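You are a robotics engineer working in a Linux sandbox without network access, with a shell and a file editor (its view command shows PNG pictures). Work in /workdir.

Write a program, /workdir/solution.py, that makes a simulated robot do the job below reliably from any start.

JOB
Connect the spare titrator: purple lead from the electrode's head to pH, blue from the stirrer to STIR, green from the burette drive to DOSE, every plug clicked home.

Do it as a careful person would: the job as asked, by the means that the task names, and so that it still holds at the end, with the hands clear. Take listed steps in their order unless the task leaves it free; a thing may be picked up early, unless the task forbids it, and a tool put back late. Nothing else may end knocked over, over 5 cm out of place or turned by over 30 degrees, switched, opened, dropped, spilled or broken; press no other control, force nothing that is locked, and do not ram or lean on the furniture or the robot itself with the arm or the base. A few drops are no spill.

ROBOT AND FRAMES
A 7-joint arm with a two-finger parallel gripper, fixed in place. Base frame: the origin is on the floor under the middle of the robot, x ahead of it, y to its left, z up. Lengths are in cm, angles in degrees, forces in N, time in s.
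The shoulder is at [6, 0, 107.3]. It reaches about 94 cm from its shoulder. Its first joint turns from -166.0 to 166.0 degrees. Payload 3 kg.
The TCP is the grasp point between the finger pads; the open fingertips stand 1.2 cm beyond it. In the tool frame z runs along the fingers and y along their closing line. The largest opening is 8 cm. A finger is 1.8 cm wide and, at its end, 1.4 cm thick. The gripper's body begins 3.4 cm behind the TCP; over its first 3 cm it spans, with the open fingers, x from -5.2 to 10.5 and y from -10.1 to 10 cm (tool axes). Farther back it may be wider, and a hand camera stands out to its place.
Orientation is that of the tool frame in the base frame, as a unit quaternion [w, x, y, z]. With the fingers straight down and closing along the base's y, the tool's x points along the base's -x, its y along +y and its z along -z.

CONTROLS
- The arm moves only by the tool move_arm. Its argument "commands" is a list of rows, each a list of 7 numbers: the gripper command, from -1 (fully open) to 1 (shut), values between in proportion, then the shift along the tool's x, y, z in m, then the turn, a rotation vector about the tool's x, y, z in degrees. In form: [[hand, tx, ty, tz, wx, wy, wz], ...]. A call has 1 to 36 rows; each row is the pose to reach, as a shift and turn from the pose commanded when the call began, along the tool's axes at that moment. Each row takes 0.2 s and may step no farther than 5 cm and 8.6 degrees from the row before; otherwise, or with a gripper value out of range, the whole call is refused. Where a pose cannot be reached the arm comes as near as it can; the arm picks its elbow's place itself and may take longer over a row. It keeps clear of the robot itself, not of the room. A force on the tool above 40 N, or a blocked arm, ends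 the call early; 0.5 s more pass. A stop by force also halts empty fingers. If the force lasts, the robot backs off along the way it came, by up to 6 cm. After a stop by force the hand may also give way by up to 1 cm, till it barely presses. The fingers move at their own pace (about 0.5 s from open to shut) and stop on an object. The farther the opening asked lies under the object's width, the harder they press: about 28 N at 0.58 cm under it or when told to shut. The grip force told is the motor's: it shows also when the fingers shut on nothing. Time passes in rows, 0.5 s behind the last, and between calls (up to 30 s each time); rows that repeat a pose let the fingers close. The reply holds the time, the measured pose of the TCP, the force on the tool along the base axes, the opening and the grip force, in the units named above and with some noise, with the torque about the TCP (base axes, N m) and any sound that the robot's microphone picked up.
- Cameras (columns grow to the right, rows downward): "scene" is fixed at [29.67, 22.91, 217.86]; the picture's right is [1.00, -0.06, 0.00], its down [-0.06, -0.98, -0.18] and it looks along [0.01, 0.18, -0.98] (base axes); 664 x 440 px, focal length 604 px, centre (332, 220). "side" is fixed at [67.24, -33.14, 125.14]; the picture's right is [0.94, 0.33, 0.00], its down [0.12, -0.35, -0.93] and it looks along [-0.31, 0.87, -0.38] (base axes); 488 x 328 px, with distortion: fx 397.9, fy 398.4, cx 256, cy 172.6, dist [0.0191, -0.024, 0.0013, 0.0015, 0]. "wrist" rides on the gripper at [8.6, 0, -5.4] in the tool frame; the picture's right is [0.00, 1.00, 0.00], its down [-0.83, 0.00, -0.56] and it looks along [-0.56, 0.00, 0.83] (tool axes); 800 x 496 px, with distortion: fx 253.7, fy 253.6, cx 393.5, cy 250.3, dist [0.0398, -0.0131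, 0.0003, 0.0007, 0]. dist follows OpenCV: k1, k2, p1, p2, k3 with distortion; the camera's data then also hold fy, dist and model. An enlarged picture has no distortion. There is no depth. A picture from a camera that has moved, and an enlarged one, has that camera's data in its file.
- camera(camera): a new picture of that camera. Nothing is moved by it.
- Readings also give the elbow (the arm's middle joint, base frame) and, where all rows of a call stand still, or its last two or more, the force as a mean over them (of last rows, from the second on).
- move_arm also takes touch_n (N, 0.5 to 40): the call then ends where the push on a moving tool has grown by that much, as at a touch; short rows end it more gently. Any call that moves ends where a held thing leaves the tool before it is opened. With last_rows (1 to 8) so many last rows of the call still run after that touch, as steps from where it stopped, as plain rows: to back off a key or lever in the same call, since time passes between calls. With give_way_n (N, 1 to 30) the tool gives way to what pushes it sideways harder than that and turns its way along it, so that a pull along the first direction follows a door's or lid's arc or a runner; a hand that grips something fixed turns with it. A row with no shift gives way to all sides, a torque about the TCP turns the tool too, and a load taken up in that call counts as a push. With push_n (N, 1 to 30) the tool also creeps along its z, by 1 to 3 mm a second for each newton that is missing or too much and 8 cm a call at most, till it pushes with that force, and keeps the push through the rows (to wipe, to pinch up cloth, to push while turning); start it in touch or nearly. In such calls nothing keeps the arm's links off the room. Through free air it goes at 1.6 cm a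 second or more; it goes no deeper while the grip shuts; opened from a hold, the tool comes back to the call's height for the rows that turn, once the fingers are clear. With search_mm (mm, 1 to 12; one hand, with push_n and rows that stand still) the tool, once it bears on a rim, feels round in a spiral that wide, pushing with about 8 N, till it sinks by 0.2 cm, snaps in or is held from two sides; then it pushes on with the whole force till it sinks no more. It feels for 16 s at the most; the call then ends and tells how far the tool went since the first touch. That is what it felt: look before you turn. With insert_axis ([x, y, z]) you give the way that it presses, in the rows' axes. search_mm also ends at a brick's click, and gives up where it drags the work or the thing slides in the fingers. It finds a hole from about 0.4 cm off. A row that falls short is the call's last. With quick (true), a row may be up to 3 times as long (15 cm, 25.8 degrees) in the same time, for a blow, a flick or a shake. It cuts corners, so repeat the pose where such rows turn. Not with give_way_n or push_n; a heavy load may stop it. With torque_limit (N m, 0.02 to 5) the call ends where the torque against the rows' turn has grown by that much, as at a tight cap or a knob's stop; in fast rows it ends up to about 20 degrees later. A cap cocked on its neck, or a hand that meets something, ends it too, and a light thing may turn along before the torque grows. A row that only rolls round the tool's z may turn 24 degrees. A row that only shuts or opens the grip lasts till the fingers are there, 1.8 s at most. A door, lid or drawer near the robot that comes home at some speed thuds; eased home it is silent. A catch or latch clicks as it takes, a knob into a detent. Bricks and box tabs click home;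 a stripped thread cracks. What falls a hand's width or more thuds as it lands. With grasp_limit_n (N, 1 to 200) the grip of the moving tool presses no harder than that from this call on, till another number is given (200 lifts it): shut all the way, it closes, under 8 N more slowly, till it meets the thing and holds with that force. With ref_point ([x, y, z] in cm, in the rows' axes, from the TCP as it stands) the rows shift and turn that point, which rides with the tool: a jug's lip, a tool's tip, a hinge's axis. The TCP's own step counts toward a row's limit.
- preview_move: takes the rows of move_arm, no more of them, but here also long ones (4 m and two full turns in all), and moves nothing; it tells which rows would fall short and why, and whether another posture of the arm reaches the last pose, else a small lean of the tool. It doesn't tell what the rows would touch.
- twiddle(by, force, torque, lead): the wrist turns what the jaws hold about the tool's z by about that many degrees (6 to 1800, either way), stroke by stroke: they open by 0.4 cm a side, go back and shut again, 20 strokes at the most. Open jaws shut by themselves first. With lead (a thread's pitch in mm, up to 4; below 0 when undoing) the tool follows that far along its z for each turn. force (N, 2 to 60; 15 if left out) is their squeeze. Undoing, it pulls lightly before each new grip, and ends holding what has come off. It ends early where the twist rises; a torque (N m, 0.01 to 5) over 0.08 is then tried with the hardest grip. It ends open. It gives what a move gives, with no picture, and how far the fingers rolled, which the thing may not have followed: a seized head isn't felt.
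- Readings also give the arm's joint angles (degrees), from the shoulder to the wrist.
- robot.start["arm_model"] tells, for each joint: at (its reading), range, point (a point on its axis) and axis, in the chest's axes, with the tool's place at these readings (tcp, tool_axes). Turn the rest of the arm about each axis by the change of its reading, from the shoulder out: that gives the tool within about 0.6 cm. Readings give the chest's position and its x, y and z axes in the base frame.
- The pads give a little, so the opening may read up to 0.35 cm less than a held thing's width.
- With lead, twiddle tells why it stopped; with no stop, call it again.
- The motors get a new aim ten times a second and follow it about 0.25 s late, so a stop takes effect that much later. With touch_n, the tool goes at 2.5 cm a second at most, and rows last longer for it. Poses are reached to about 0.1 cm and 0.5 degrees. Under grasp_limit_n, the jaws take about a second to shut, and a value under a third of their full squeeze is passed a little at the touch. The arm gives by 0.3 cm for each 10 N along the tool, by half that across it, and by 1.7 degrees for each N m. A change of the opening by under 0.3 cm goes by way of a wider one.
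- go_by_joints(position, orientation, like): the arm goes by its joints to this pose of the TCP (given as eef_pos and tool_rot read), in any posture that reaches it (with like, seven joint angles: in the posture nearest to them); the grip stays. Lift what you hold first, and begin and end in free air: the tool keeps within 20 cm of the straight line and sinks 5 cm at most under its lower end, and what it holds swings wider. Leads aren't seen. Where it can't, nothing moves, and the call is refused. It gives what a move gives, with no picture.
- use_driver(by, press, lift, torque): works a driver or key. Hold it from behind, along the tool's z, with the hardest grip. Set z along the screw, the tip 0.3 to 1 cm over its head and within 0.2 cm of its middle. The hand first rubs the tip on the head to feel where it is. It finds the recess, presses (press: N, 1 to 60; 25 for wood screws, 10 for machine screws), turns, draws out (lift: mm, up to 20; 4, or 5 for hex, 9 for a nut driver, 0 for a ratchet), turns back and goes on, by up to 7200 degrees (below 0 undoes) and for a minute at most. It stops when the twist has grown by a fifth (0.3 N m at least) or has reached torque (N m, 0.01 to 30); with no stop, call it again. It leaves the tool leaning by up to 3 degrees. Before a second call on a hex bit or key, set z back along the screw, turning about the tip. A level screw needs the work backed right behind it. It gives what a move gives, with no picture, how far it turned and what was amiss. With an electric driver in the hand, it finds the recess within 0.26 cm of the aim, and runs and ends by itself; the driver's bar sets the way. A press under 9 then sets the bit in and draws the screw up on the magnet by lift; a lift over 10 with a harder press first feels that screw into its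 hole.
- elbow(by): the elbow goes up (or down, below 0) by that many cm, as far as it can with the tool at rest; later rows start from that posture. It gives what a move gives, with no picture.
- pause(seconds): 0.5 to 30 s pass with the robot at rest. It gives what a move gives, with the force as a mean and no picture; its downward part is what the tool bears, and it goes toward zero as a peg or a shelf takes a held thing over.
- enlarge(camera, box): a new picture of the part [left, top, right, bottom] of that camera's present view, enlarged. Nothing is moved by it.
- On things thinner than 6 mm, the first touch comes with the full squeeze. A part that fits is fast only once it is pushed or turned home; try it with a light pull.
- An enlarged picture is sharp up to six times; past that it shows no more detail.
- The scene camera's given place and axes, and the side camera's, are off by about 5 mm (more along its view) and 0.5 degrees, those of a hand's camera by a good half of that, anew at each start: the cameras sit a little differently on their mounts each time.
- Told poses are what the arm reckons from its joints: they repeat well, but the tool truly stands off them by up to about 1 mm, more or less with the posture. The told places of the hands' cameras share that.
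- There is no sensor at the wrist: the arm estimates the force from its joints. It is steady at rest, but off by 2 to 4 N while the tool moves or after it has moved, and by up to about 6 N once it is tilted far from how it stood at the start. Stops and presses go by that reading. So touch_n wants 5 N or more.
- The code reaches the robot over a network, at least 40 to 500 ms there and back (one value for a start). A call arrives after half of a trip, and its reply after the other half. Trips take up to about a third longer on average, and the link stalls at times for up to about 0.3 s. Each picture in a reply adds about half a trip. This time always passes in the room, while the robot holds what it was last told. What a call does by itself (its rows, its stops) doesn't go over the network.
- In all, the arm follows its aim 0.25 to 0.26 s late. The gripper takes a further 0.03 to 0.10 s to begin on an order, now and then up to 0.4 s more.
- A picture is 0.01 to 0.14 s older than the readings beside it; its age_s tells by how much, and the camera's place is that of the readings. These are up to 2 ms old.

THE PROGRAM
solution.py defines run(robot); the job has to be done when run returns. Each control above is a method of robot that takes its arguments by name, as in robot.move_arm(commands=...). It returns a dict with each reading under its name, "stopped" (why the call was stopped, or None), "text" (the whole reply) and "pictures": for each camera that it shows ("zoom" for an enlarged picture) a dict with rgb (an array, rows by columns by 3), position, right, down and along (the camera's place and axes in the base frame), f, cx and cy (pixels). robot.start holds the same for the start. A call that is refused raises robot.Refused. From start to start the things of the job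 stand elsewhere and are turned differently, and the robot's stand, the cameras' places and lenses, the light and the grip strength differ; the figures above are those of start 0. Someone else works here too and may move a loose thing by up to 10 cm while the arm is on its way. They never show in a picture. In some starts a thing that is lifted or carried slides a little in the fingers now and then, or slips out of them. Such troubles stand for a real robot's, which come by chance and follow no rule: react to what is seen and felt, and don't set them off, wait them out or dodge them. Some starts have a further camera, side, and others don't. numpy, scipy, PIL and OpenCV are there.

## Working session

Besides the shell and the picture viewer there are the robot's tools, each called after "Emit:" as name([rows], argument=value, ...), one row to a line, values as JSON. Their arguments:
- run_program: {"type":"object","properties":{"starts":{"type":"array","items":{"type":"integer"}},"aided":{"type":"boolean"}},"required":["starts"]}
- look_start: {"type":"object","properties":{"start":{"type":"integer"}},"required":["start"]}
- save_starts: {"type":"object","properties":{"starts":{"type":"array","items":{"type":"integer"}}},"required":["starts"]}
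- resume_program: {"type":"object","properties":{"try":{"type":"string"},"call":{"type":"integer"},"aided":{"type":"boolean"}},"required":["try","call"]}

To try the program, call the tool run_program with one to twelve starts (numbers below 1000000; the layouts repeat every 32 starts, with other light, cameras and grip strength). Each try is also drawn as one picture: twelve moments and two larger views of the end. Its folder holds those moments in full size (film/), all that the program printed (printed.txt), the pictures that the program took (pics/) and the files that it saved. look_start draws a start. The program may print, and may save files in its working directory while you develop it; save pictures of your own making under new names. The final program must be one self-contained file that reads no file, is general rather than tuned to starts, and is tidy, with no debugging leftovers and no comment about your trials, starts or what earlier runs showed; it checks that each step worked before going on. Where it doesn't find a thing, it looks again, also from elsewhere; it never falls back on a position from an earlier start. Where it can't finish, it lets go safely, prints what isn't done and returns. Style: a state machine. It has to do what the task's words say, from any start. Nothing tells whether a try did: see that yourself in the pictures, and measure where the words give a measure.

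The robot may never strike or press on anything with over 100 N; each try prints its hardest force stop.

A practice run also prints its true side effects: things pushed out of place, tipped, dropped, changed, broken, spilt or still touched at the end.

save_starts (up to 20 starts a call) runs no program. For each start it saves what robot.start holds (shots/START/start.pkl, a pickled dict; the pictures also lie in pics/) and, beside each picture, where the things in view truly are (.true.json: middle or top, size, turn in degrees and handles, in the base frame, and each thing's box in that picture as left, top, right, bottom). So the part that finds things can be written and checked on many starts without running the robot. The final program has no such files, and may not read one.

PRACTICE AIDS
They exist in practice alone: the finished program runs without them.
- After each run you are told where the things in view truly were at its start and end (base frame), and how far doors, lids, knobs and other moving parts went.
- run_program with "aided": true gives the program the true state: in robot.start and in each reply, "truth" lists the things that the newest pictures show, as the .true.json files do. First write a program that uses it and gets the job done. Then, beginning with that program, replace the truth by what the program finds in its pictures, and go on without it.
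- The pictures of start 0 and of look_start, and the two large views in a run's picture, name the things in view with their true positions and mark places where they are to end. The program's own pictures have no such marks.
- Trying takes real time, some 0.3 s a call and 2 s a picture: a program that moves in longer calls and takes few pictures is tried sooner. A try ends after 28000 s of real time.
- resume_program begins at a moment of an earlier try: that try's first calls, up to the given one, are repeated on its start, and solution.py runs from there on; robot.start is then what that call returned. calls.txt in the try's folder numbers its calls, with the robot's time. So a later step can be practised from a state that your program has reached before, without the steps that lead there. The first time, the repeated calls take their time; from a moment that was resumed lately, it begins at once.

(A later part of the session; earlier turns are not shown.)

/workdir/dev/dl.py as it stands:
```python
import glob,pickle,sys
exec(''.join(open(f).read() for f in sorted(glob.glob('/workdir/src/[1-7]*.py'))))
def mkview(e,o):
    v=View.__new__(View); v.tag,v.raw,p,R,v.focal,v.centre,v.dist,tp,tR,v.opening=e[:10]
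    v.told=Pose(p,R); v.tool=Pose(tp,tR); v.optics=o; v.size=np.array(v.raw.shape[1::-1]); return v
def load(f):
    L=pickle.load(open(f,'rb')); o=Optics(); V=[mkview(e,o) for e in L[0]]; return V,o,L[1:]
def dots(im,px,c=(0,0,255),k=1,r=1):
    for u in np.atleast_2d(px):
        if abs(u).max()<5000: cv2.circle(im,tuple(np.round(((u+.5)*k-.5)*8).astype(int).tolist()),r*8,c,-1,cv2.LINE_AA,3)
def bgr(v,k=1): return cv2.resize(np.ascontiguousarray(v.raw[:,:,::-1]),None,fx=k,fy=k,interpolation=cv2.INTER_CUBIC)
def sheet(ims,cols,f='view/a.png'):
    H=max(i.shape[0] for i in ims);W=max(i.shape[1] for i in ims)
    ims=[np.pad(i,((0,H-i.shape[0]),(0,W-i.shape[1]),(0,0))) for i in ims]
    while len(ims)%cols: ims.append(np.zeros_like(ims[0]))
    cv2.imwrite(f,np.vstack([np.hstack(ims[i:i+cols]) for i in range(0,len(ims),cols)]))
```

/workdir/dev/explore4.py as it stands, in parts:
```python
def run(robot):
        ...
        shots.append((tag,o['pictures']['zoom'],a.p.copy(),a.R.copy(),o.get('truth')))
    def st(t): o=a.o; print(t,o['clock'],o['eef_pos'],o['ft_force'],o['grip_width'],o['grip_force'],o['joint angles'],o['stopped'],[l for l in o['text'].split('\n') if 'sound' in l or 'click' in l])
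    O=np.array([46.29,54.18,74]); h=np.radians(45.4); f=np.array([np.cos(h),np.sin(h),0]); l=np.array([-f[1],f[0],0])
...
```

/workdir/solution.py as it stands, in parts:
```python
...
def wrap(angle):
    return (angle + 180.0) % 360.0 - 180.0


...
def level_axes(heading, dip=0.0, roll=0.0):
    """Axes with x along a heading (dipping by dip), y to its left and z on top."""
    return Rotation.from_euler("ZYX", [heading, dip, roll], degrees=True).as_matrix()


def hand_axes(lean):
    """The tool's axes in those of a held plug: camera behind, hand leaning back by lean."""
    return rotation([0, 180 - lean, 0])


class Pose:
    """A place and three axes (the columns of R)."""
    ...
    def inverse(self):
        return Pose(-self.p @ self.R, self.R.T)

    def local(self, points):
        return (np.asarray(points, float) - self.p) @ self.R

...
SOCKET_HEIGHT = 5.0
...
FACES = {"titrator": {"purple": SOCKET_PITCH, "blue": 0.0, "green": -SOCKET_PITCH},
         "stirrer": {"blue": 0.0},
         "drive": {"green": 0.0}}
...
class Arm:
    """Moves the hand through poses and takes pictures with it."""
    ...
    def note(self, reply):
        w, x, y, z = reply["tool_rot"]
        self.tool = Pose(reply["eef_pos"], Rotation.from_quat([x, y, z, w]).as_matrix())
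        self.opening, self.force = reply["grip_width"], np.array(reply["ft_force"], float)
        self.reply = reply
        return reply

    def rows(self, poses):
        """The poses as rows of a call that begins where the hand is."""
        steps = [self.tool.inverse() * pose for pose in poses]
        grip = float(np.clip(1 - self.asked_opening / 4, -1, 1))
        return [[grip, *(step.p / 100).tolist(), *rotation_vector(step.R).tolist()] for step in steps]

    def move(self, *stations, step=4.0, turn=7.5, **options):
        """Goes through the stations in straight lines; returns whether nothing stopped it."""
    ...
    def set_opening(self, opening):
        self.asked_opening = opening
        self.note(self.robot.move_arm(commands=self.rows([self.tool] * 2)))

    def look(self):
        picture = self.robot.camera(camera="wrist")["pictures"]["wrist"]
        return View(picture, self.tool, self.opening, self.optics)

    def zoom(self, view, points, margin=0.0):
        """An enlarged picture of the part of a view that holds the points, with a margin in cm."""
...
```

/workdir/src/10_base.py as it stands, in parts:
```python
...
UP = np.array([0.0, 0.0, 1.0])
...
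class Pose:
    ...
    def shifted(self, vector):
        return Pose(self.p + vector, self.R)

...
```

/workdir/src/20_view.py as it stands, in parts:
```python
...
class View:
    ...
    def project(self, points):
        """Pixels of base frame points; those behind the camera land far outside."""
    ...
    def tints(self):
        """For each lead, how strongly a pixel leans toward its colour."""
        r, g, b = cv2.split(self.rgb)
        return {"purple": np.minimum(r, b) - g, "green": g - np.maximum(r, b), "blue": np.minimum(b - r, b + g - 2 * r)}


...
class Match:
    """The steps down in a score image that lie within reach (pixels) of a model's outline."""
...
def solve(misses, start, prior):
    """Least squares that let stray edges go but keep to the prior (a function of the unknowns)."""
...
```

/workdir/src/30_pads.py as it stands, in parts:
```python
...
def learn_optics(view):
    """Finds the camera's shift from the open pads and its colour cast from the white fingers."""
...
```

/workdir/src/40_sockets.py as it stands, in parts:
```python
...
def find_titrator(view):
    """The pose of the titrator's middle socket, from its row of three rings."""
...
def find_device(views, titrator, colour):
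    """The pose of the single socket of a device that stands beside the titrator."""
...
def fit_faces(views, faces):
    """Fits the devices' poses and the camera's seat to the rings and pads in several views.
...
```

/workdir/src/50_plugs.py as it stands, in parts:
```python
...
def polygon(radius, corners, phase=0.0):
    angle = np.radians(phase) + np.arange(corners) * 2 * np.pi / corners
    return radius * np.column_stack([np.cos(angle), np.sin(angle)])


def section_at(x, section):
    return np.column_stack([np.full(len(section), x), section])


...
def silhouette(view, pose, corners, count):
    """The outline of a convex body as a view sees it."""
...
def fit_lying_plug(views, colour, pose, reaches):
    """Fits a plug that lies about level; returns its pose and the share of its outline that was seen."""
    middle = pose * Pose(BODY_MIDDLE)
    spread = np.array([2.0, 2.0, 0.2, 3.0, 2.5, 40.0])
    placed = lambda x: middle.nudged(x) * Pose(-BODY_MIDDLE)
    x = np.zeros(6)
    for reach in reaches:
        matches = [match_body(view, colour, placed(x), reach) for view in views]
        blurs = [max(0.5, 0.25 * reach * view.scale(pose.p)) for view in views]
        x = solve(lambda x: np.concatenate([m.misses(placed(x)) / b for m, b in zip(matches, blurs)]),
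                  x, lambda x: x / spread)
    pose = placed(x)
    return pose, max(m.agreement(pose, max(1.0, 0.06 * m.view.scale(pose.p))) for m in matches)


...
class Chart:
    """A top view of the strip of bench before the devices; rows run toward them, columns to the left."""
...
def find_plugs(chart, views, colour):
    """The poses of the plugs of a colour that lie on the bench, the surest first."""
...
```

View /workdir/view/sheet0.png

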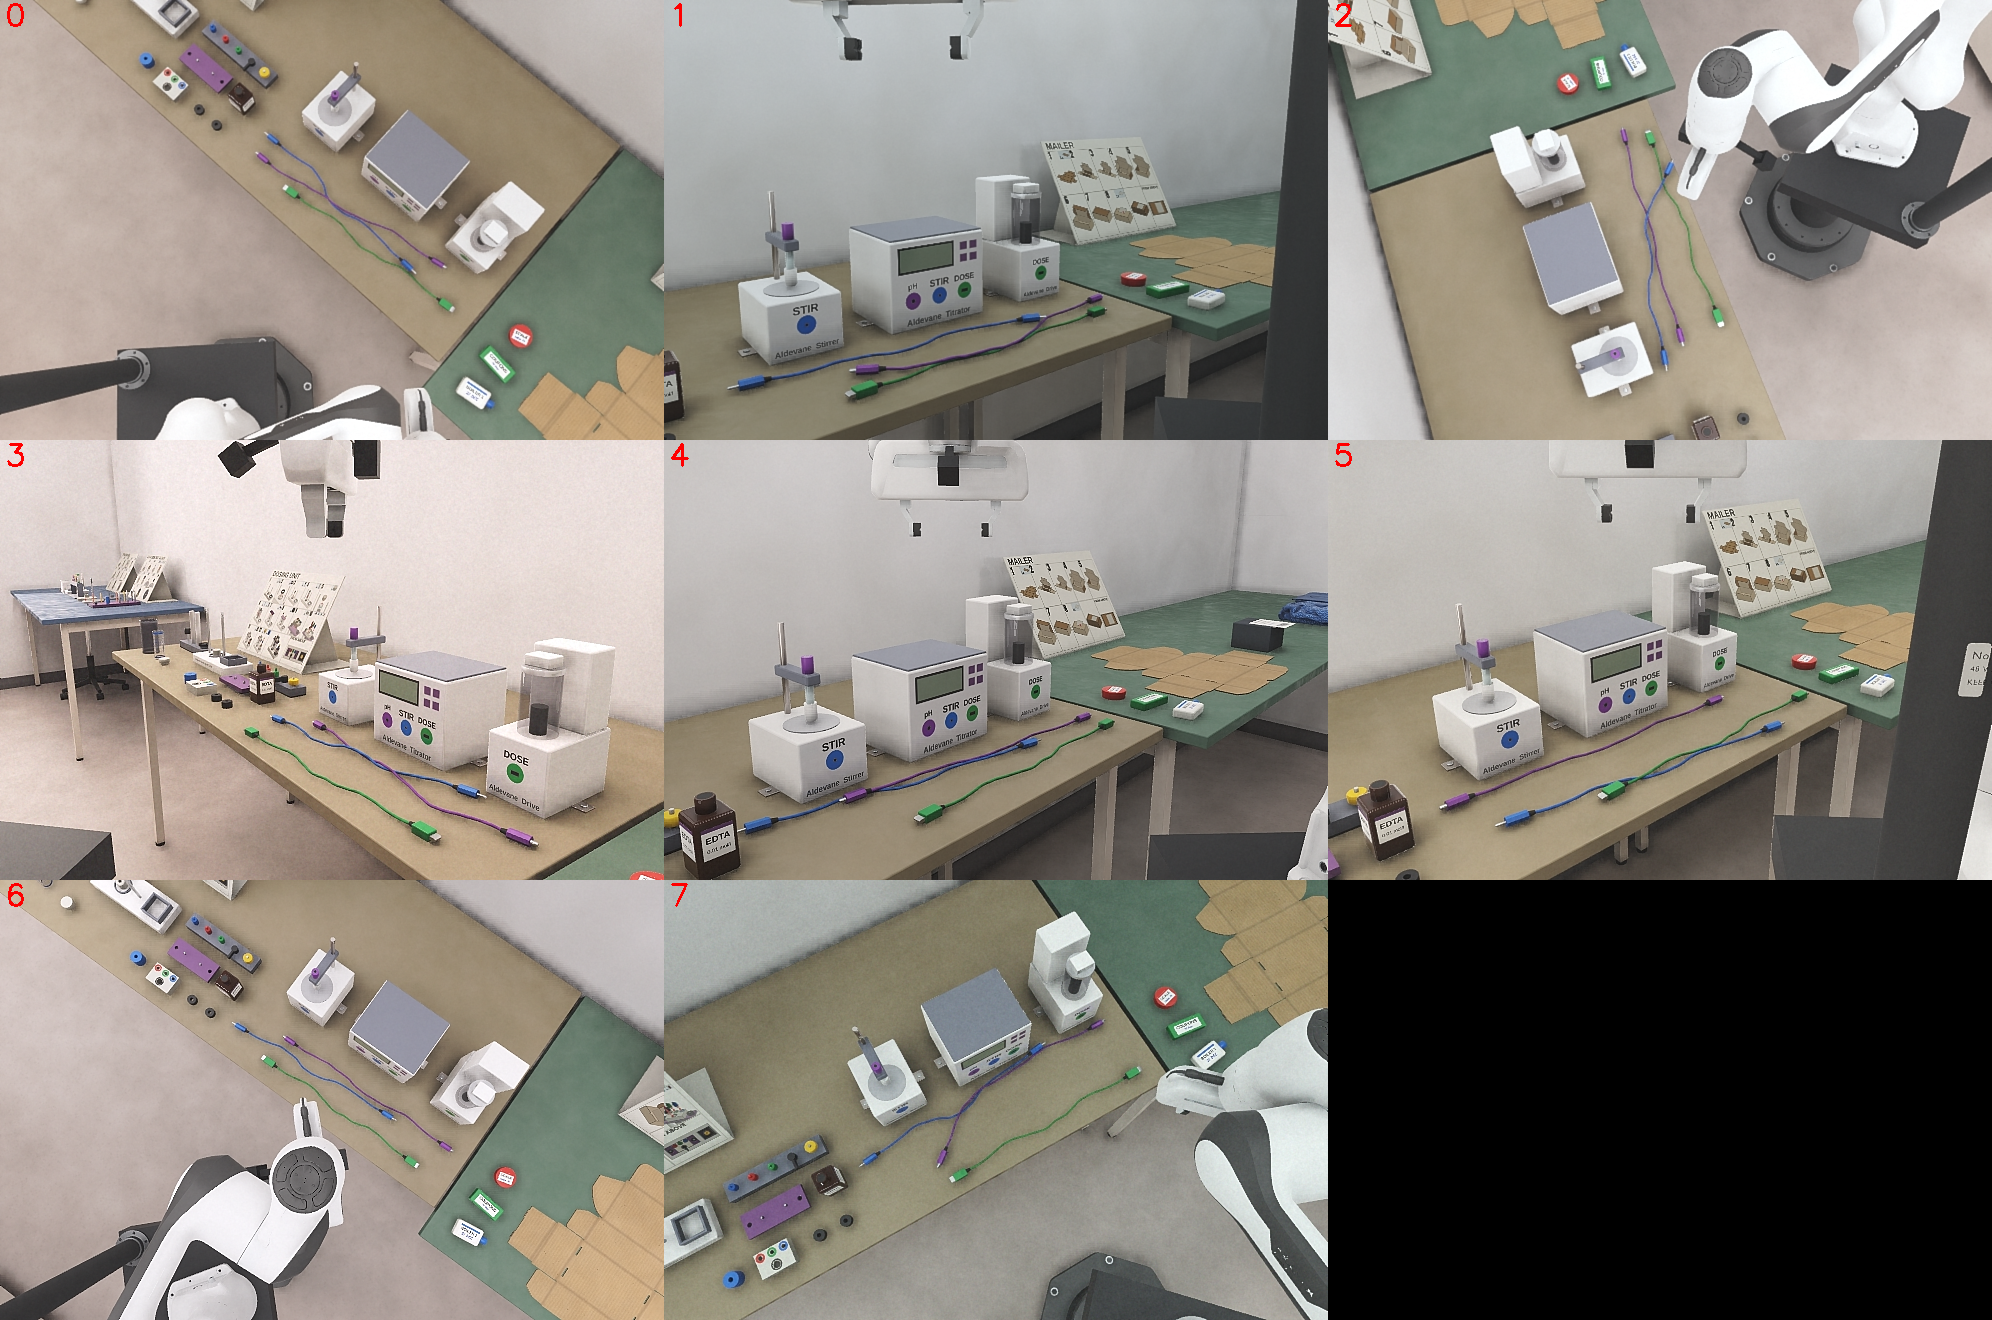

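View /workdir/runs/009_start0/film.png

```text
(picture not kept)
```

```bash
cd /workdir && cat > dev/t_el0.py <<'EOF'
exec(open('dev/dl.py').read())
ims=[]
for f in sorted(glob.glob('runs/01[12]*/log.pkl'))[:4]:
    V,o,T=load(f); learn_optics(V[0]); t=find_titrator(V[0])
    faces={'titrator':t,'stirrer':find_device(V[1:4],t,'blue'),'drive':find_device(V[1:4],t,'green')}
    faces,seen=fit_faces(V[1:],faces); bench=faces['titrator'].shifted(-5*UP)
    e=faces['stirrer']([5.5,0,14])
    for v in V[:3]:
        u=v.project(e); k=6
        im=cv2.getRectSubPix(bgr(v),(70,70),tuple(u.tolist())); im=cv2.resize(im,None,fx=k,fy=k,interpolation=cv2.INTER_CUBIC); cv2.circle(im,(210,210),3,(0,0,255),-1); ims.append(im)
sheet(ims,3)
EOF
python3 dev/t_el0.py
```

```text
(no output)
```

View /workdir/view/a.png

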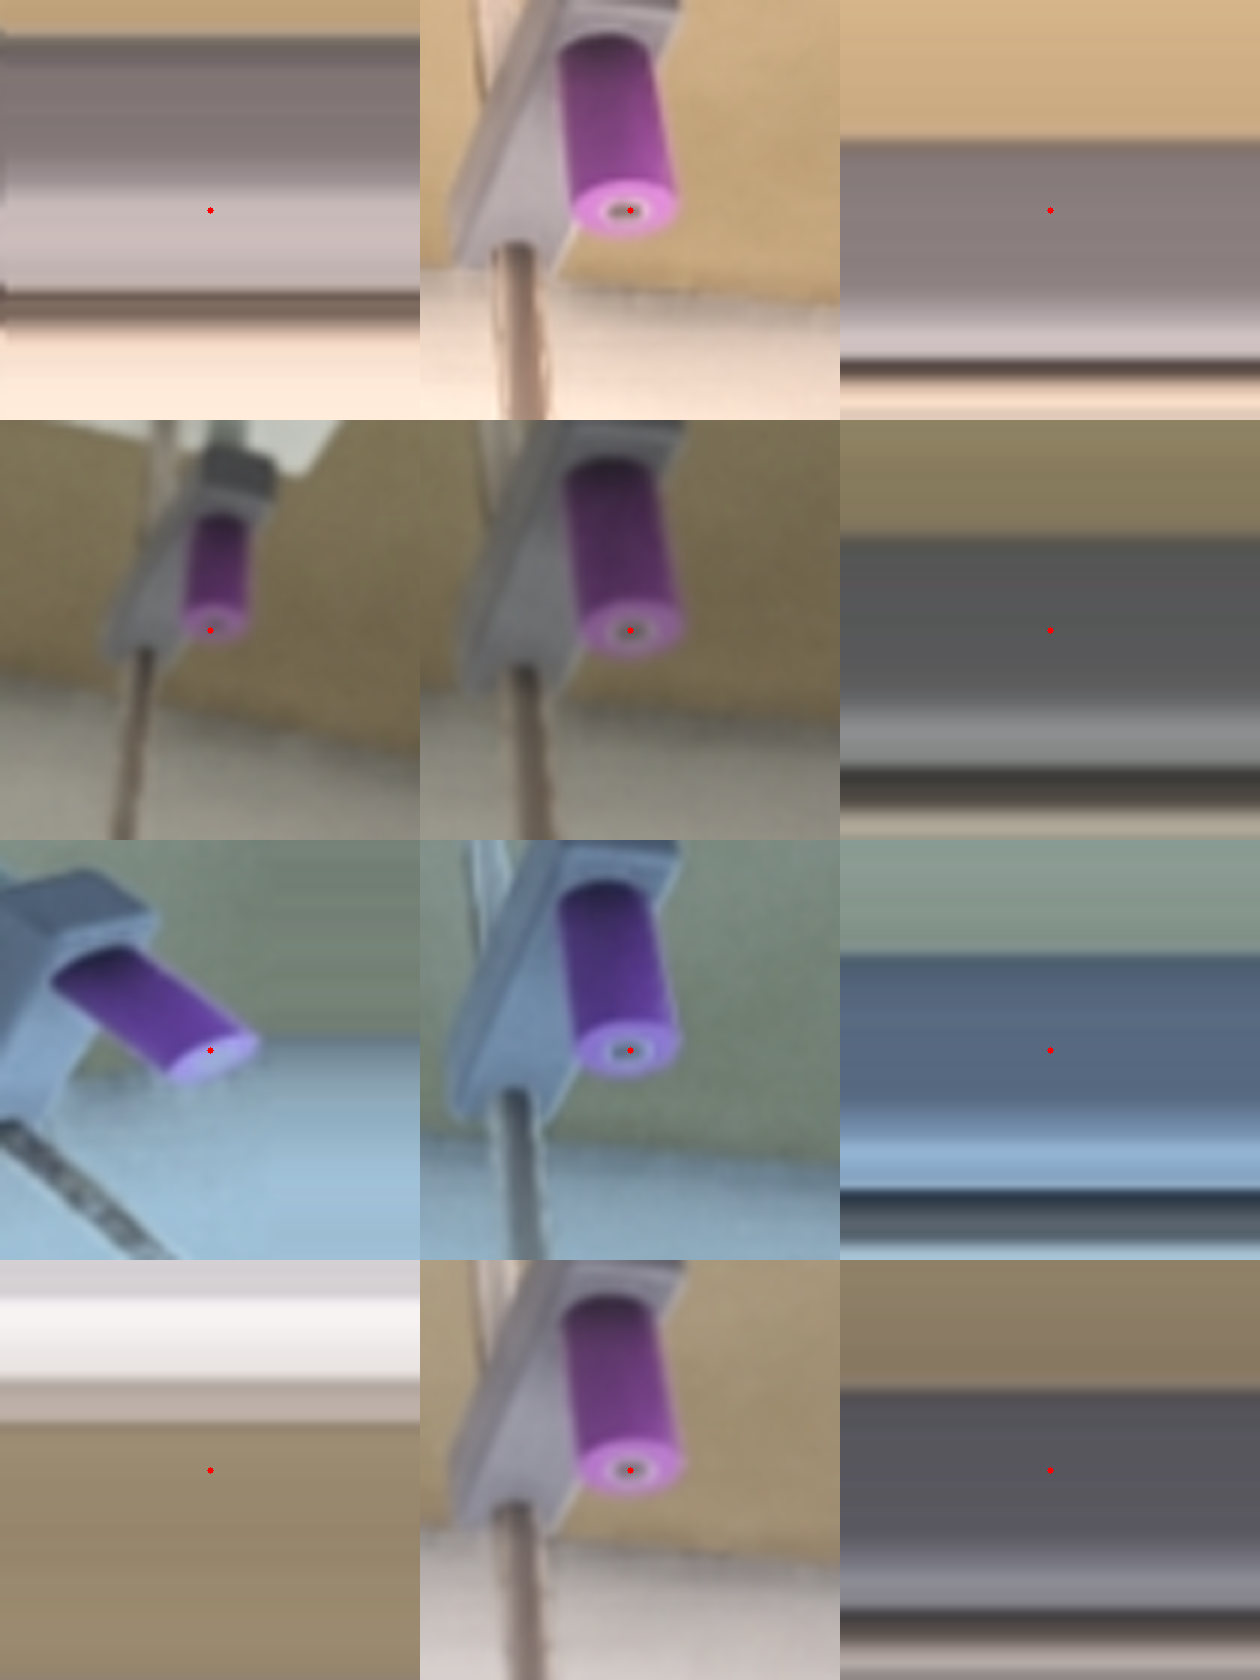

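```bash
cd /workdir && cat > dev/exp_common.py <<'EOF'
import pickle
LOG=[]
def hand(frame,side,out,height,lean,heading=0):
    return frame*Pose([-out,side,height],level_axes(heading)@hand_axes(lean))
def keep(tag,v): LOG.append((tag,v.raw,v.told.p,v.told.R,v.focal,v.centre,v.dist,v.tool.p,v.tool.R,v.opening)); return v
class W: pass
def say(w,tag,text=False):
    r=w.arm.reply; q=w.bench.local(w.arm.tool.p)
    print(tag,'t',r['clock'],'u %.2f v %.2f z %.2f'%(q[1],-q[0],q[2]),'F',(w.arm.force@w.bench.R).round(1),'w',r['grip_width'],r['grip_force'],np.round(r['joint angles']).astype(int).tolist(),r['stopped'] or '')
    if text: print('   ',r['text'].replace('\n',' | '))
def survey(robot):
    w=W(); arm=w.arm=Arm(robot)
    arm.move(Pose([0,0,108],level_axes(22))*Pose([40,0,0],hand_axes(0)))
    v0=keep('first',arm.look()); learn_optics(v0)
    t=find_titrator(v0)
    bench=t.shifted(-SOCKET_HEIGHT*UP); views=[]
    for tag,pose in (('L',hand(bench,15,10,26,0,10)),('R',hand(bench,-15,10,26,0,-10)),('C',hand(bench,0,12,13,22))):
        arm.move(pose); views.append(keep(tag,arm.look()))
    faces={'titrator':t,'stirrer':find_device(views,t,'blue'),'drive':find_device(views,t,'green')}
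    for n in faces: views.append(keep('z'+n,arm.zoom(views[2],faces[n]([[0,y,0] for y in FACES[n].values()]),3.0)))
    w.faces,seen=fit_faces(views,faces); w.bench=w.faces['titrator'].shifted(-5*UP); w.chart=Chart(w.bench); w.views=views[:2]
    return w
def store(w,name='state.pkl'):
    pickle.dump((LOG,),open('log.pkl','wb'))
    enc=lambda x:('P',x.p,x.R) if isinstance(x,Pose) else {k:enc(v) for k,v in x.items()} if isinstance(x,dict) else x
    pickle.dump((enc({k:v for k,v in w.__dict__.items() if k not in('arm','chart','views')}),w.arm.optics.seat,w.arm.optics.gain,w.arm.asked_opening),open(name,'wb'))
def restore(robot,f):
    d,seat,gain,op=pickle.load(open(f,'rb')); w=W(); w.arm=Arm(robot); w.arm.optics.seat=seat; w.arm.optics.gain=gain; w.arm.asked_opening=op
    dec=lambda x:Pose(x[1],x[2]) if isinstance(x,tuple) and x[0]=='P' else {k:dec(v) for k,v in x.items()} if isinstance(x,dict) else x
    w.__dict__.update(dec(d)); w.chart=Chart(w.bench); return w
def plugs(w,colour,views=None):
    P=sorted(find_plugs(w.chart,views or w.views,colour),key=lambda p:w.bench.local(p.p)[1])
    print(colour,[(w.bench.local(p.p).round(1).tolist(),round(wrap(p.heading-w.bench.heading))) for p in P]); return P
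def pick(w,colour,plug,lean=30,d=2.65,gap=0.12):
    arm=w.arm; arm.asked_opening=4.0
    flat=lambda p:Pose([*p.p[:2],w.bench.p[2]],level_axes(p.heading))
    h=1.2*np.cos(np.radians(lean))+0.86*np.sin(np.radians(lean))-0.1+gap
    arm.move(arm.tool.shifted([0,0,max(0,w.bench.p[2]+14-arm.tool.p[2])]),flat(plug)*Pose([-1,0,14],hand_axes(10)),flat(plug)*Pose([0,0,7],hand_axes(10)))
    v=keep('near',arm.look()); z=keep('nearz',arm.zoom(v,plug([[1,0,0],[-4,0,0]]),1.5))
    plug,seen=fit_lying_plug([z],colour,Pose([*plug.p[:2],w.bench.p[2]+SHAPES[colour].height/2],level_axes(plug.heading)),(0.6,0.4,0.25,0.15,0.08)); print('seen',seen,w.bench.local(plug.p).round(2),plug.heading-w.bench.heading,np.degrees(-plug.R[2,0]))
    g=flat(plug)*Pose([-d,0,h],hand_axes(lean))
    arm.move(g.shifted(2.0*UP)); arm.move(g,step=0.5,touch_n=6); say(w,'down')
    arm.set_opening(0); say(w,'shut')
    w.held=arm.tool.inverse()*flat(plug).shifted(SHAPES[colour].height/2*UP); w.held=Pose(w.held.p*[1,0,1],hand_axes(lean).T)
    arm.move(arm.tool.shifted(6*UP)); say(w,'lift')
def sight(w,tag):
    v=keep(tag,w.arm.look()); keep(tag+'z',w.arm.zoom(v,(w.arm.tool*w.held)([-3,0,0]),1.3))
EOF
cat > dev/exp1.py <<'EOF'
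def run(robot):
    w=survey(robot); arm=w.arm
    try:
        plug=plugs(w,'purple')[0]; pick(w,'purple',plug); sight(w,'lifted')
        s=w.faces['titrator']*Pose([0,5,0]); at=lambda x,y=0,z=0:s*Pose([x,y,z])*w.held.inverse()
        arm.move(at(-8,-12,3),at(-5,0,0),at(-1.6)); say(w,'front'); sight(w,'front'); store(w,'front.pkl')
        ax=w.held.R[:,0].tolist()
        arm.note(robot.move_arm(commands=arm.rows([arm.tool]*3),push_n=15,insert_axis=ax,search_mm=4)); say(w,'push',True); print(list(arm.reply))
        print('plug',s.local((arm.tool*w.held).p).round(2)); sight(w,'in')
        arm.move(at(-0.1),step=0.2); say(w,'ease'); 
        arm.set_opening(3); say(w,'open')
        arm.move(arm.tool.shifted(5*UP)); v=keep('up',arm.look()); keep('upz',arm.zoom(v,s([-2,0,0]),3))
        arm.move(hand(w.bench,5,8,20,10),hand(w.bench,18,10,26,0,10)); keep('L2',arm.look())
    finally: store(w)
EOF
cat src/[1-7]*.py dev/exp_common.py dev/exp1.py > solution.py
```

```text
(no output)
```

Emit:
run_program(starts=[8], aided=true)

```text
start 8: the program ran to its end; ended at 45 s after 33 calls; force stops 0; side effects: none; picture: runs/013_start8/film.png
truly, at the start (base frame, cm): green lead middle [32.1, 23.1, 74.3]; green plug middle [17.3, 39.9, 74.6], turned 41.0 degrees; green plug middle [46.6, 5.9, 74.6], turned -139.0 degrees; blue lead middle [32.8, 42.2, 74.3]; blue plug middle [17.8, 59.3, 74.7], turned 41.0 degrees; blue plug middle [47.4, 24.9, 74.7], turned -139.0 degrees; purple lead middle [34.5, 29.3, 74.3]; purple plug middle [18.1, 47.4, 74.7], turned 41.0 degrees; purple plug middle [50.5, 10.8, 74.7], turned -139.0 degrees; square titrant bottle middle [7.6, 62.1, 78.4], turned -45.0 degrees; vent filter middle [13.4, 68.8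, 76.8], turned -45.0 degrees
truly, at the end (base frame, cm): green lead middle [32.1, 23.0, 74.3]; green plug middle [17.3, 39.9, 74.6], turned 41.0 degrees; green plug middle [46.6, 5.9, 74.6], turned -139.0 degrees; blue lead middle [32.8, 42.2, 74.3]; blue plug middle [17.8, 59.3, 74.7], turned 41.0 degrees; blue plug middle [47.4, 24.9, 74.7], turned -139.0 degrees; purple lead middle [27.4, 34.6, 76.1]; purple plug middle [15.3, 50.5, 74.7], turned 42.0 degrees; purple plug middle [37.1, 38.6, 78.9], turned -45.0 degrees; square titrant bottle middle [7.6, 62.1, 78.4], turned -45.0 degrees; head thumb nut middle [0.9, 56.8, 74.8], turned -45.0 degrees; vent filter middle [13.4, 68.8, 76.8], turned -45.0 degrees; valve lever middle [9.5, 71.2, 76.3], turned -45.0 degrees; head thumb nut middle [-3.3, 61.0, 74.8], turned -45.0 degrees; green hose union middle [7.1, 75.0, 77.0], turned -45.0 degrees; union holder middle [7.1, 75.0, 75.1], turned -45.0 degrees
truly, parts that move: mailer left inner wall turns from 90 (shut) to 0 (open) degrees: 0 at the start, 0 to 0 on the way, 0 at the end; mailer left wall top turns from 90 (shut) to 0 (open) degrees: 0 at the start, 0 to 0 on the way, 0 at the end; mailer left outer wall turns from 90 (shut) to 0 (open) degrees: 0 at the start, 0 to 0 on the way, 0 at the end; mailer left back ear turns from 90 (shut) to 0 (open) degrees: 0 at the start, 0 to 0 on the way, 0 at the end
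purple [([-12.0, -25.8, 0.4], -94), ([-8.8, 26.3, 0.5], 86)]
seen 0.94 [-12.13 -26.17   0.21] -93.51052932769835 -3.60924716329415
down t 23.3 u -23.47 v 11.95 z 1.46 F [-0.1  3.3 -2.7] w 4.0 0.0 [-100, -47, 137, 145, 37, 0, 57] stopped in row 5: the force on the tool changed by as much as was asked; the commanded pose now lies on the row's line, as far along as the tool got
shut t 24.6 u -23.47 v 11.95 z 1.46 F [-0.8  2.2 -1.8] w 1.26 32.4 [-100, -47, 137, 145, 37, 0, 57] 
lift t 25.7 u -23.43 v 12.03 z 7.44 F [-1.4  4.  -6.4] w 1.26 33.1 [-87, -42, 122, 149, 35, 8, 56] 
front t 31.5 u 4.96 v 4.25 z 5.53 F [-2.5  2.9 -0.7] w 1.26 32.8 [-44, -61, 115, 143, 127, 36, -72] 
push t 37.1 u 4.87 v 2.31 z 5.62 F [-1.8  5.  -1. ] w 1.26 32.8 [-46, -62, 115, 140, 125, 36, -71] stopped in row 3: it sank and bears again, or is held from two sides; the commanded pose is now the measured one
    clock: 37.1 | eef_pos: [36.77, 38.17, 79.63] | tool_rot: [0.239, -0.373, 0.891, 0.094] | ft_force: [-4.8, 2.2, -1.0] | mean force: [-6.73, -1.95, -0.81] | ft_torque: [-0.22, -0.37, -0.31] | grip_width: 1.26 | grip_force: 32.8 | joint angles: [-46.3, -62.2, 115.1, 139.9, 124.6, 36.2, -70.9] | elbow: [-9.13, 26.49, 118.89] | joints allow a turn about the tool's z of: [260.0, -70.0] | the tool went since the first touch: [0.41, 0.41, 0.03] | chest position: [0.01, 0.02, 107.29] | chest axes: [[1.0, 0.0, 0.0001], [0.0, 1.0, 0.0], [-0.0001, 0.0, 1.0]] | heard: snap | stopped in row 3: it sank and bears again, or is held from two sides; the commanded pose is now the measured one
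['stopped', 'text', 'clock', 'eef_pos', 'tool_rot', 'ft_force', 'mean force', 'ft_torque', 'grip_width', 'grip_force', 'joint angles', 'elbow', "joints allow a turn about the tool's z of", 'the tool went since the first touch', 'chest position', 'chest axes', 'heard', 'stopped in row 3', 'truth', 'pictures']
plug [ 0.4  -0.13 -0.14]
ease t 38.9 u 4.92 v 2.56 z 5.63 F [ 7.6  0.5 -3.2] w 1.26 32.7 [-46, -62, 115, 140, 125, 36, -71] 
open t 40.5 u 4.92 v 2.56 z 5.63 F [-0.6  4.2 -0.1] w 2.95 0.1 [-46, -62, 115, 140, 125, 36, -71]
```

View /workdir/runs/013_start8/film.png

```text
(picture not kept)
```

```bash
cd /workdir && cat > dev/show.py <<'EOF'
exec(open('dev/dl.py').read())
V,o,T=load(sys.argv[1]+'/log.pkl'); cols=int(sys.argv[2]); k=float(sys.argv[3]); ims=[]
print(' '.join(f'{i}:{v.tag}' for i,v in enumerate(V)))
for a in sys.argv[4:]:
    for i,v in enumerate(V):
        if a==v.tag or a==str(i) or (':' in a and int(a.split(':')[0])<=i<int(a.split(':')[1])):
            im=cv2.resize(bgr(v)[::-1,::-1],None,fx=k,fy=k,interpolation=cv2.INTER_AREA if k<1 else cv2.INTER_CUBIC); cv2.putText(im,f'{i} {v.tag}',(4,16),0,0.55,(0,0,255),2); ims.append(im)
if ims: sheet(ims,cols)
EOF
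python3 dev/show.py runs/013_start8 3 0.8 nearz liftedz front frontz in inz up upz L2; cat runs/013_start8/calls.txt
```

```text
0:first 1:L 2:R 3:C 4:ztitrator 5:zstirrer 6:zdrive 7:near 8:nearz 9:lifted 10:liftedz 11:front 12:frontz 13:in 14:inz 15:up 16:upz 17:L2
1 2.7 s move_arm
2 2.9 s camera
3 5.7 s move_arm
4 5.9 s camera
5 9.0 s move_arm
6 9.1 s camera
7 12.6 s move_arm
8 12.8 s camera
9 13.1 s enlarge
10 13.4 s enlarge
11 13.6 s enlarge
12 19.4 s move_arm
13 19.6 s camera
14 19.8 s enlarge
15 21.2 s move_arm
16 23.3 s move_arm
17 24.6 s move_arm
18 25.7 s move_arm
19 25.8 s camera
20 26.1 s enlarge
21 31.5 s move_arm
22 31.6 s camera
23 31.9 s enlarge
24 37.1 s move_arm
25 37.2 s camera
26 37.5 s enlarge
27 38.9 s move_arm
28 40.5 s move_arm
29 41.6 s move_arm
30 41.8 s camera
31 42.0 s enlarge
32 44.2 s move_arm
33 44.4 s camera
```

View /workdir/view/a.png

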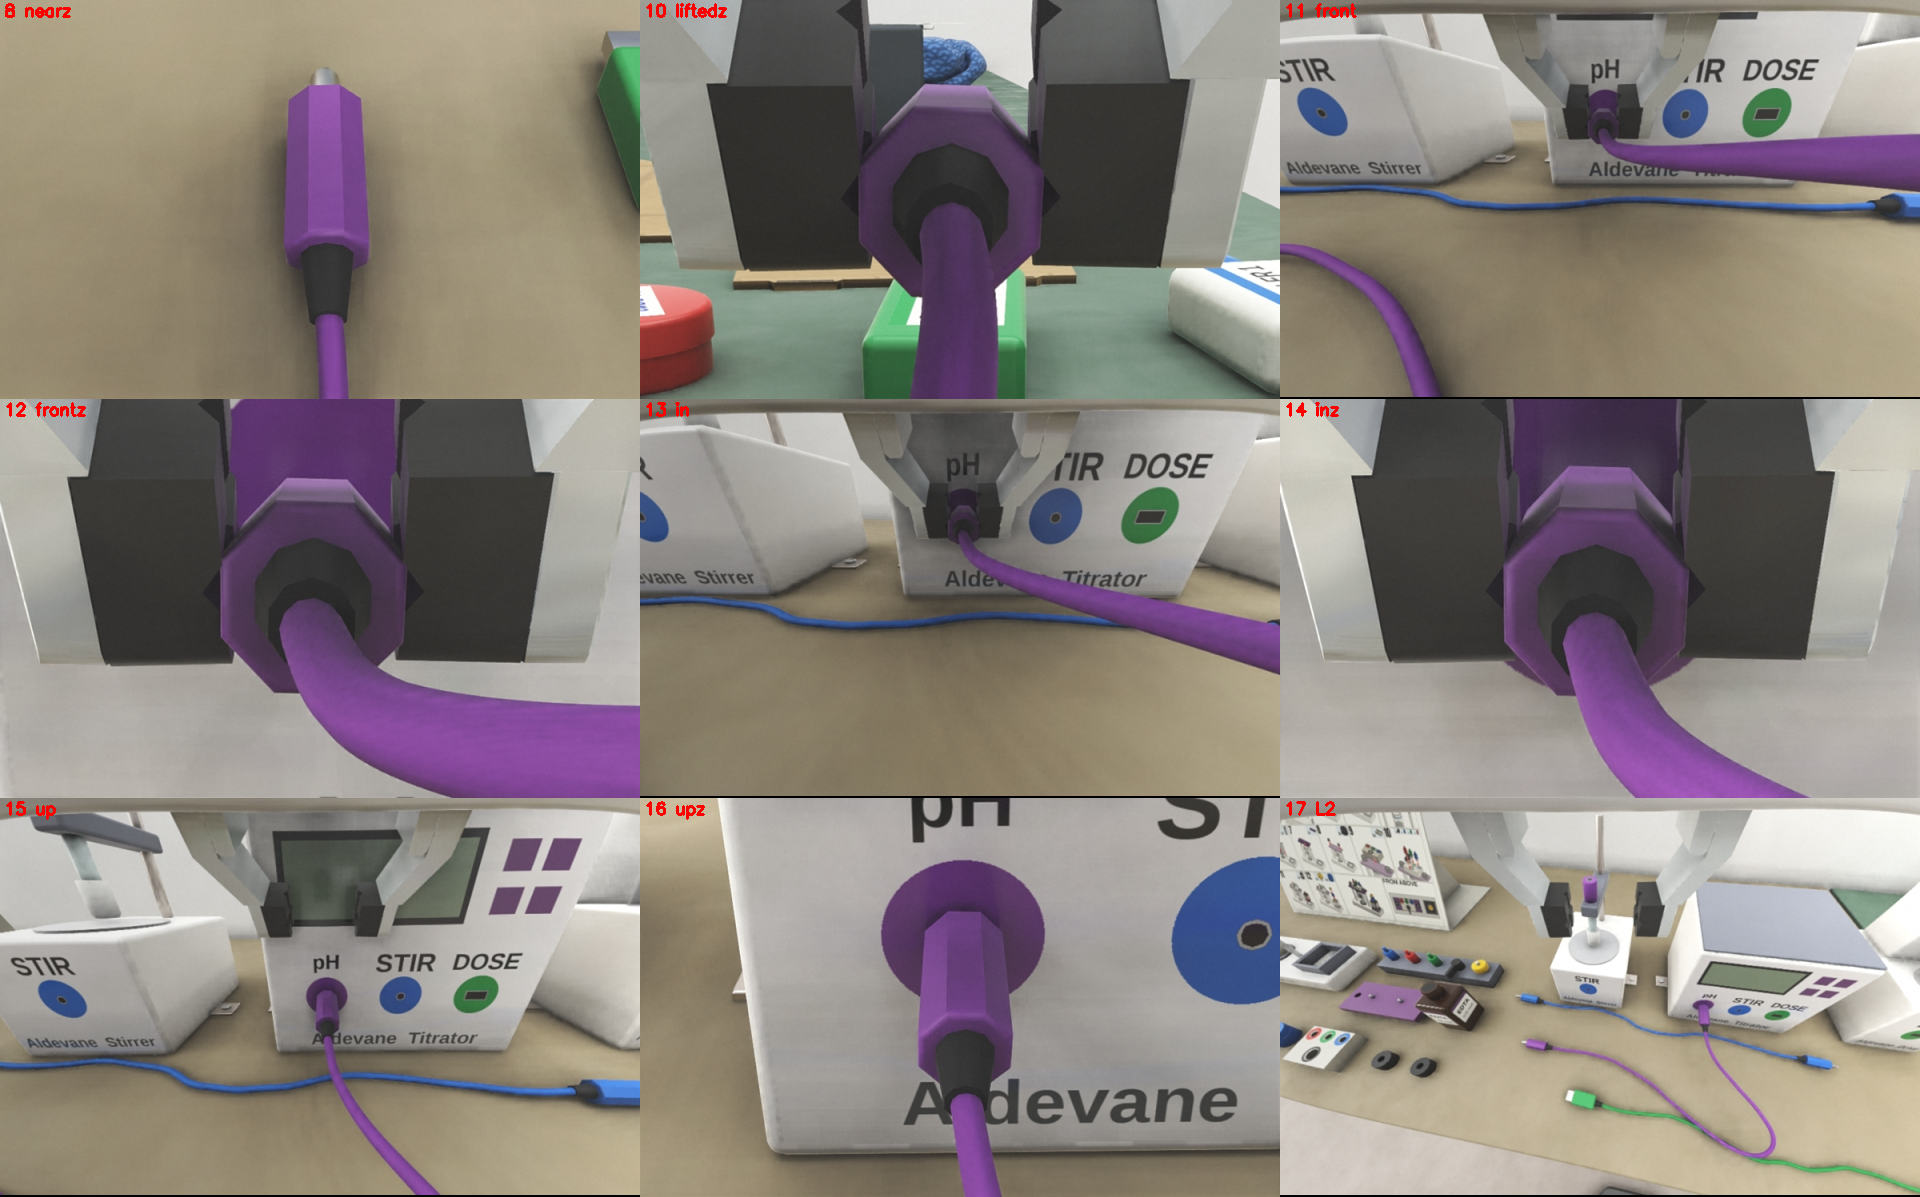

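```bash
cd /workdir && sed -i 's/spread = np.array(\[2.0, 2.0, 0.2, 3.0, 2.5, 40.0\])/spread = np.array([2.0, 2.0, 0.06, 3.0, 1.0, 40.0])/' src/50_plugs.py && cat > dev/exp2.py <<'EOF'
def run(robot):
    w=restore(robot,'/workdir/runs/013_start8/state.pkl'); arm=w.arm; b=w.bench
    try:
        v=keep('L',arm.look()); plug=plugs(w,'purple',[v])[-1]
        q=b.local(plug([-3.5,0,0])); arm.asked_opening=3
        arm.move(hand(b,q[1],-q[0]-2,14,25),hand(b,q[1],-q[0]-2,3,25)); keep('rake0',arm.look())
        arm.move(hand(b,q[1],-q[0]-2,1.47,25),step=0.5); say(w,'rakedown'); keep('rake1',arm.look())
        arm.move(hand(b,q[1],11.5,1.47,25),step=1.5); say(w,'raked'); keep('rake2',arm.look())
        arm.move(hand(b,q[1],11,5,25),hand(b,22.5,3,25,10)); v=keep('E',arm.look())
        e=w.faces['stirrer']*Pose([5.5,0,14],level_axes(180,90)); keep('Ez',arm.zoom(v,e([1,0,0]),2.5))
        plug=plugs(w,'purple',[v])[-1]
        arm.move(hand(b,24,12,20,10))
        pick(w,'purple',plug,lean=25); sight(w,'lifted')
        at=lambda x,y=0,z=0:e*Pose([x,y,z])*w.held.inverse()
        print(arm.move(arm.tool.shifted(12*UP),at(-7,0,9),at(-4,0,0))); say(w,'over'); sight(w,'over')
        arm.move(at(-3,0,-2)); sight(w,'aside')
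        arm.move(at(-1.8)); say(w,'front'); store(w,'front.pkl')
        ax=w.held.R[:,0].tolist()
        arm.note(robot.move_arm(commands=arm.rows([arm.tool]*3),push_n=15,insert_axis=ax,search_mm=4)); say(w,'push'); print(arm.reply.get('heard'),arm.reply.get('the tool went since the first touch'))
        print('plug',e.local((arm.tool*w.held).p).round(2)); sight(w,'in')
        arm.set_opening(3); say(w,'open')
        arm.move(arm.tool.shifted(e.R@[0,0,5])); v=keep('up',arm.look()); keep('upz',arm.zoom(v,e([-2,0,0]),3))
        arm.move(arm.tool.shifted(e.R@[-6,0,6]),hand(b,18,14,32,0,10)); keep('L2',arm.look())
    finally: store(w)
EOF
cat src/[1-7]*.py dev/exp_common.py dev/exp2.py > solution.py
```

```text
(no output)
```

Emit:
resume_program(try="013_start8", call=32, aided=true)

```text
start 8: the program crashed; ended at 54 s after 10 calls; force stops 0; side effects: none; picture: runs/014_start8/film.png
truly, at the start (base frame, cm): green lead middle [32.1, 23.1, 74.3]; green plug middle [17.3, 39.9, 74.6], turned 41.0 degrees; green plug middle [46.6, 5.9, 74.6], turned -139.0 degrees; blue lead middle [32.8, 42.2, 74.3]; blue plug middle [17.8, 59.3, 74.7], turned 41.0 degrees; blue plug middle [47.4, 24.9, 74.7], turned -139.0 degrees; purple lead middle [34.5, 29.3, 74.3]; purple plug middle [18.1, 47.4, 74.7], turned 41.0 degrees; purple plug middle [50.5, 10.8, 74.7], turned -139.0 degrees; square titrant bottle middle [7.6, 62.1, 78.4], turned -45.0 degrees; vent filter middle [13.4, 68.8, 76.8], turned -45.0 degrees
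truly, at the end (base frame, cm): green lead middle [31.9, 22.9, 74.3]; green plug middle [17.3, 39.9, 74.6], turned 41.0 degrees; green plug middle [46.6, 5.9, 74.6], turned -139.0 degrees; blue lead middle [32.8, 42.2, 74.3]; blue plug middle [17.8, 59.3, 74.7], turned 41.0 degrees; blue plug middle [47.4, 24.9, 74.7], turned -139.0 degrees; purple lead middle [26.5, 34.0, 76.0]; purple plug middle [12.1, 48.2, 74.7], turned 50.0 degrees; purple plug middle [37.1, 38.6, 78.9], turned -45.0 degrees; square titrant bottle middle [7.6, 62.1, 78.4], turned -45.0 degrees; vent filter middle [13.4, 68.8, 76.8], turned -45.0 degrees; valve lever middle [9.5, 71.2, 76.3], turned -45.0 degrees; head thumb nut middle [0.9, 56.8, 74.8], turned -45.0 degrees; green hose union middle [7.1, 75.0, 77.0], turned -45.0 degrees; head thumb nut middle [-3.3, 61.0, 74.8], turned -45.0 degrees; union holder middle [7.1, 75.0, 75.1], turned -45.0 degrees
truly, parts that move: mailer left inner wall turns from 90 (shut) to 0 (open) degrees: 0 at the start, 0 to 0 on the way, 0 at the end; mailer left wall top turns from 90 (shut) to 0 (open) degrees: 0 at the start, 0 to 0 on the way, 0 at the end; mailer left outer wall turns from 90 (shut) to 0 (open) degrees: 0 at the start, 0 to 0 on the way, 0 at the end; mailer left back ear turns from 90 (shut) to 0 (open) degrees: 0 at the start, 0 to 0 on the way, 0 at the end
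purple [([-8.6, 30.3, 0.7], 87)]
rakedown t 48.5 u 26.83 v 6.76 z 1.47 F [-2.7  2.8 -0.3] w 2.95 0.0 [-46, -50, 139, 127, 102, 8, -38] 
raked t 50.2 u 26.85 v 11.45 z 1.52 F [-0.4  5.   1.5] w 2.95 0.1 [-40, -48, 140, 132, 110, 6, -42] 
purple []
Traceback (most recent call last):
  File "solution.py", line 657, in run
    plug=plugs(w,'purple',[v])[-1]
         ~~~~~~~~~~~~~~~~~~~~~^^^^
IndexError: list index out of range
```

```bash
cd /workdir && python3 dev/show.py runs/014_start8 3 0.8 0:6
```

```text
0:L 1:rake0 2:rake1 3:rake2 4:E 5:Ez
```

View /workdir/view/a.png

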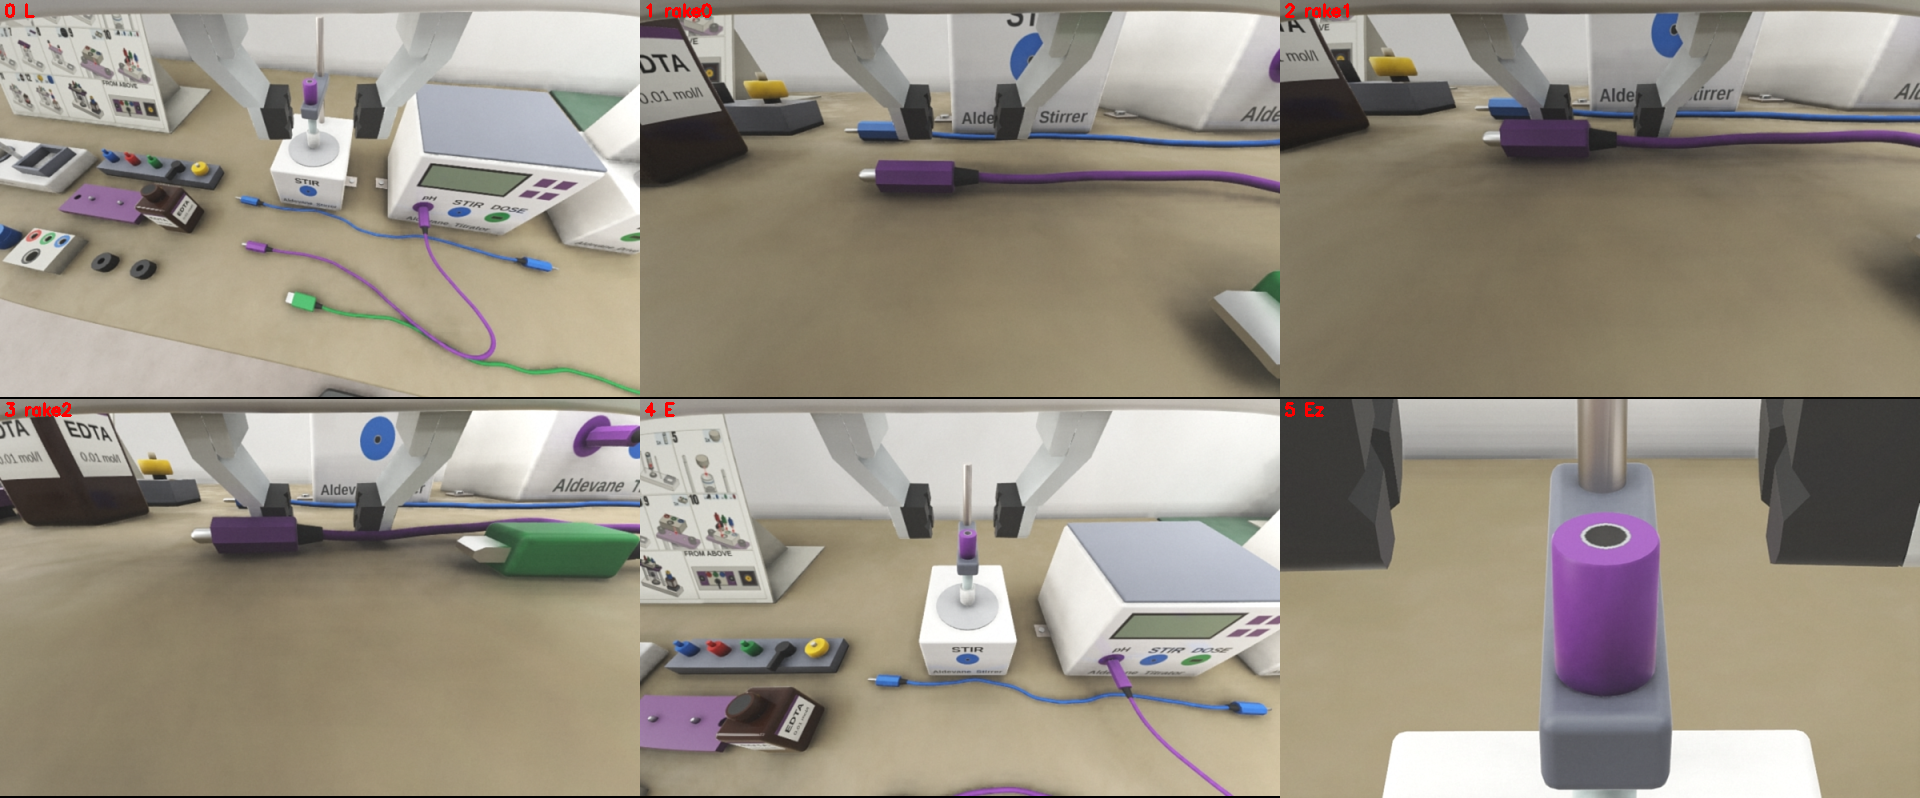

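```bash
cd /workdir && cat > dev/t_el1.py <<'EOF'
exec(open('dev/dl.py').read()); exec(open('dev/exp_common.py').read())
V,o,T=load('runs/014_start8/log.pkl'); d,o.seat,o.gain,_=pickle.load(open('runs/013_start8/state.pkl','rb'))
V2,o2,_=load('runs/013_start8/log.pkl'); o2.seat,o2.gain=o.seat,o.gain
st=Pose(*d['faces']['stirrer'][1:]); e=st*Pose([5.5,0,14],level_axes(180,90))
views=[V[0],V[5],V2[1],V2[3],V2[0]]
x=np.array([0,0,0,0.85,3.0])
unitc=np.vstack([section_at(k,polygon(1,32)) for k in(0,1)])
for reach in(4,3,2,2):
    ms=[]
    for v in views:
        s=np.array([x[4],x[3],x[3]]); P=e*Pose(x[:3])
        m=Match(v,v.tints['purple'],silhouette(v,P,unitc*s,64),P,reach*(3 if not v.dist.any() else 1),3); m.points=m.points/s; ms.append(m)
    def misses(x):
        return np.concatenate([np.sum((m.view.project((e*Pose(x[:3]))(m.points*[x[4],x[3],x[3]]))-m.found)*m.normals,axis=1)/0.5 for m in ms])
    x=solve(misses,x,lambda x:x*0.01); print(x.round(3),[len(m.points) for m in ms],np.median(abs(misses(x))))
print(st.local((e*Pose(x[:3])).p))
EOF
python3 dev/t_el1.py
```

```text
[-0.039  0.161  0.124  0.839 10.937] [46, 33, 47, 1, 34] 0.6497542824319016
[-2.6000e-02  1.5000e-01  9.0000e-02  8.4400e-01  3.1807e+01] [20, 19, 21, 0, 19] 0.7796229847551981
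[-2.9000e-02  1.5100e-01  9.8000e-02  8.4100e-01  3.0954e+01] [11, 9, 13, 1, 11] 0.7815759737530352
[-2.600e-02  1.530e-01  9.500e-02  8.430e-01  3.054e+01] [11, 9, 15, 4, 14] 0.9674264303839175
[ 5.40456774 -0.15253603 14.02630572]
```

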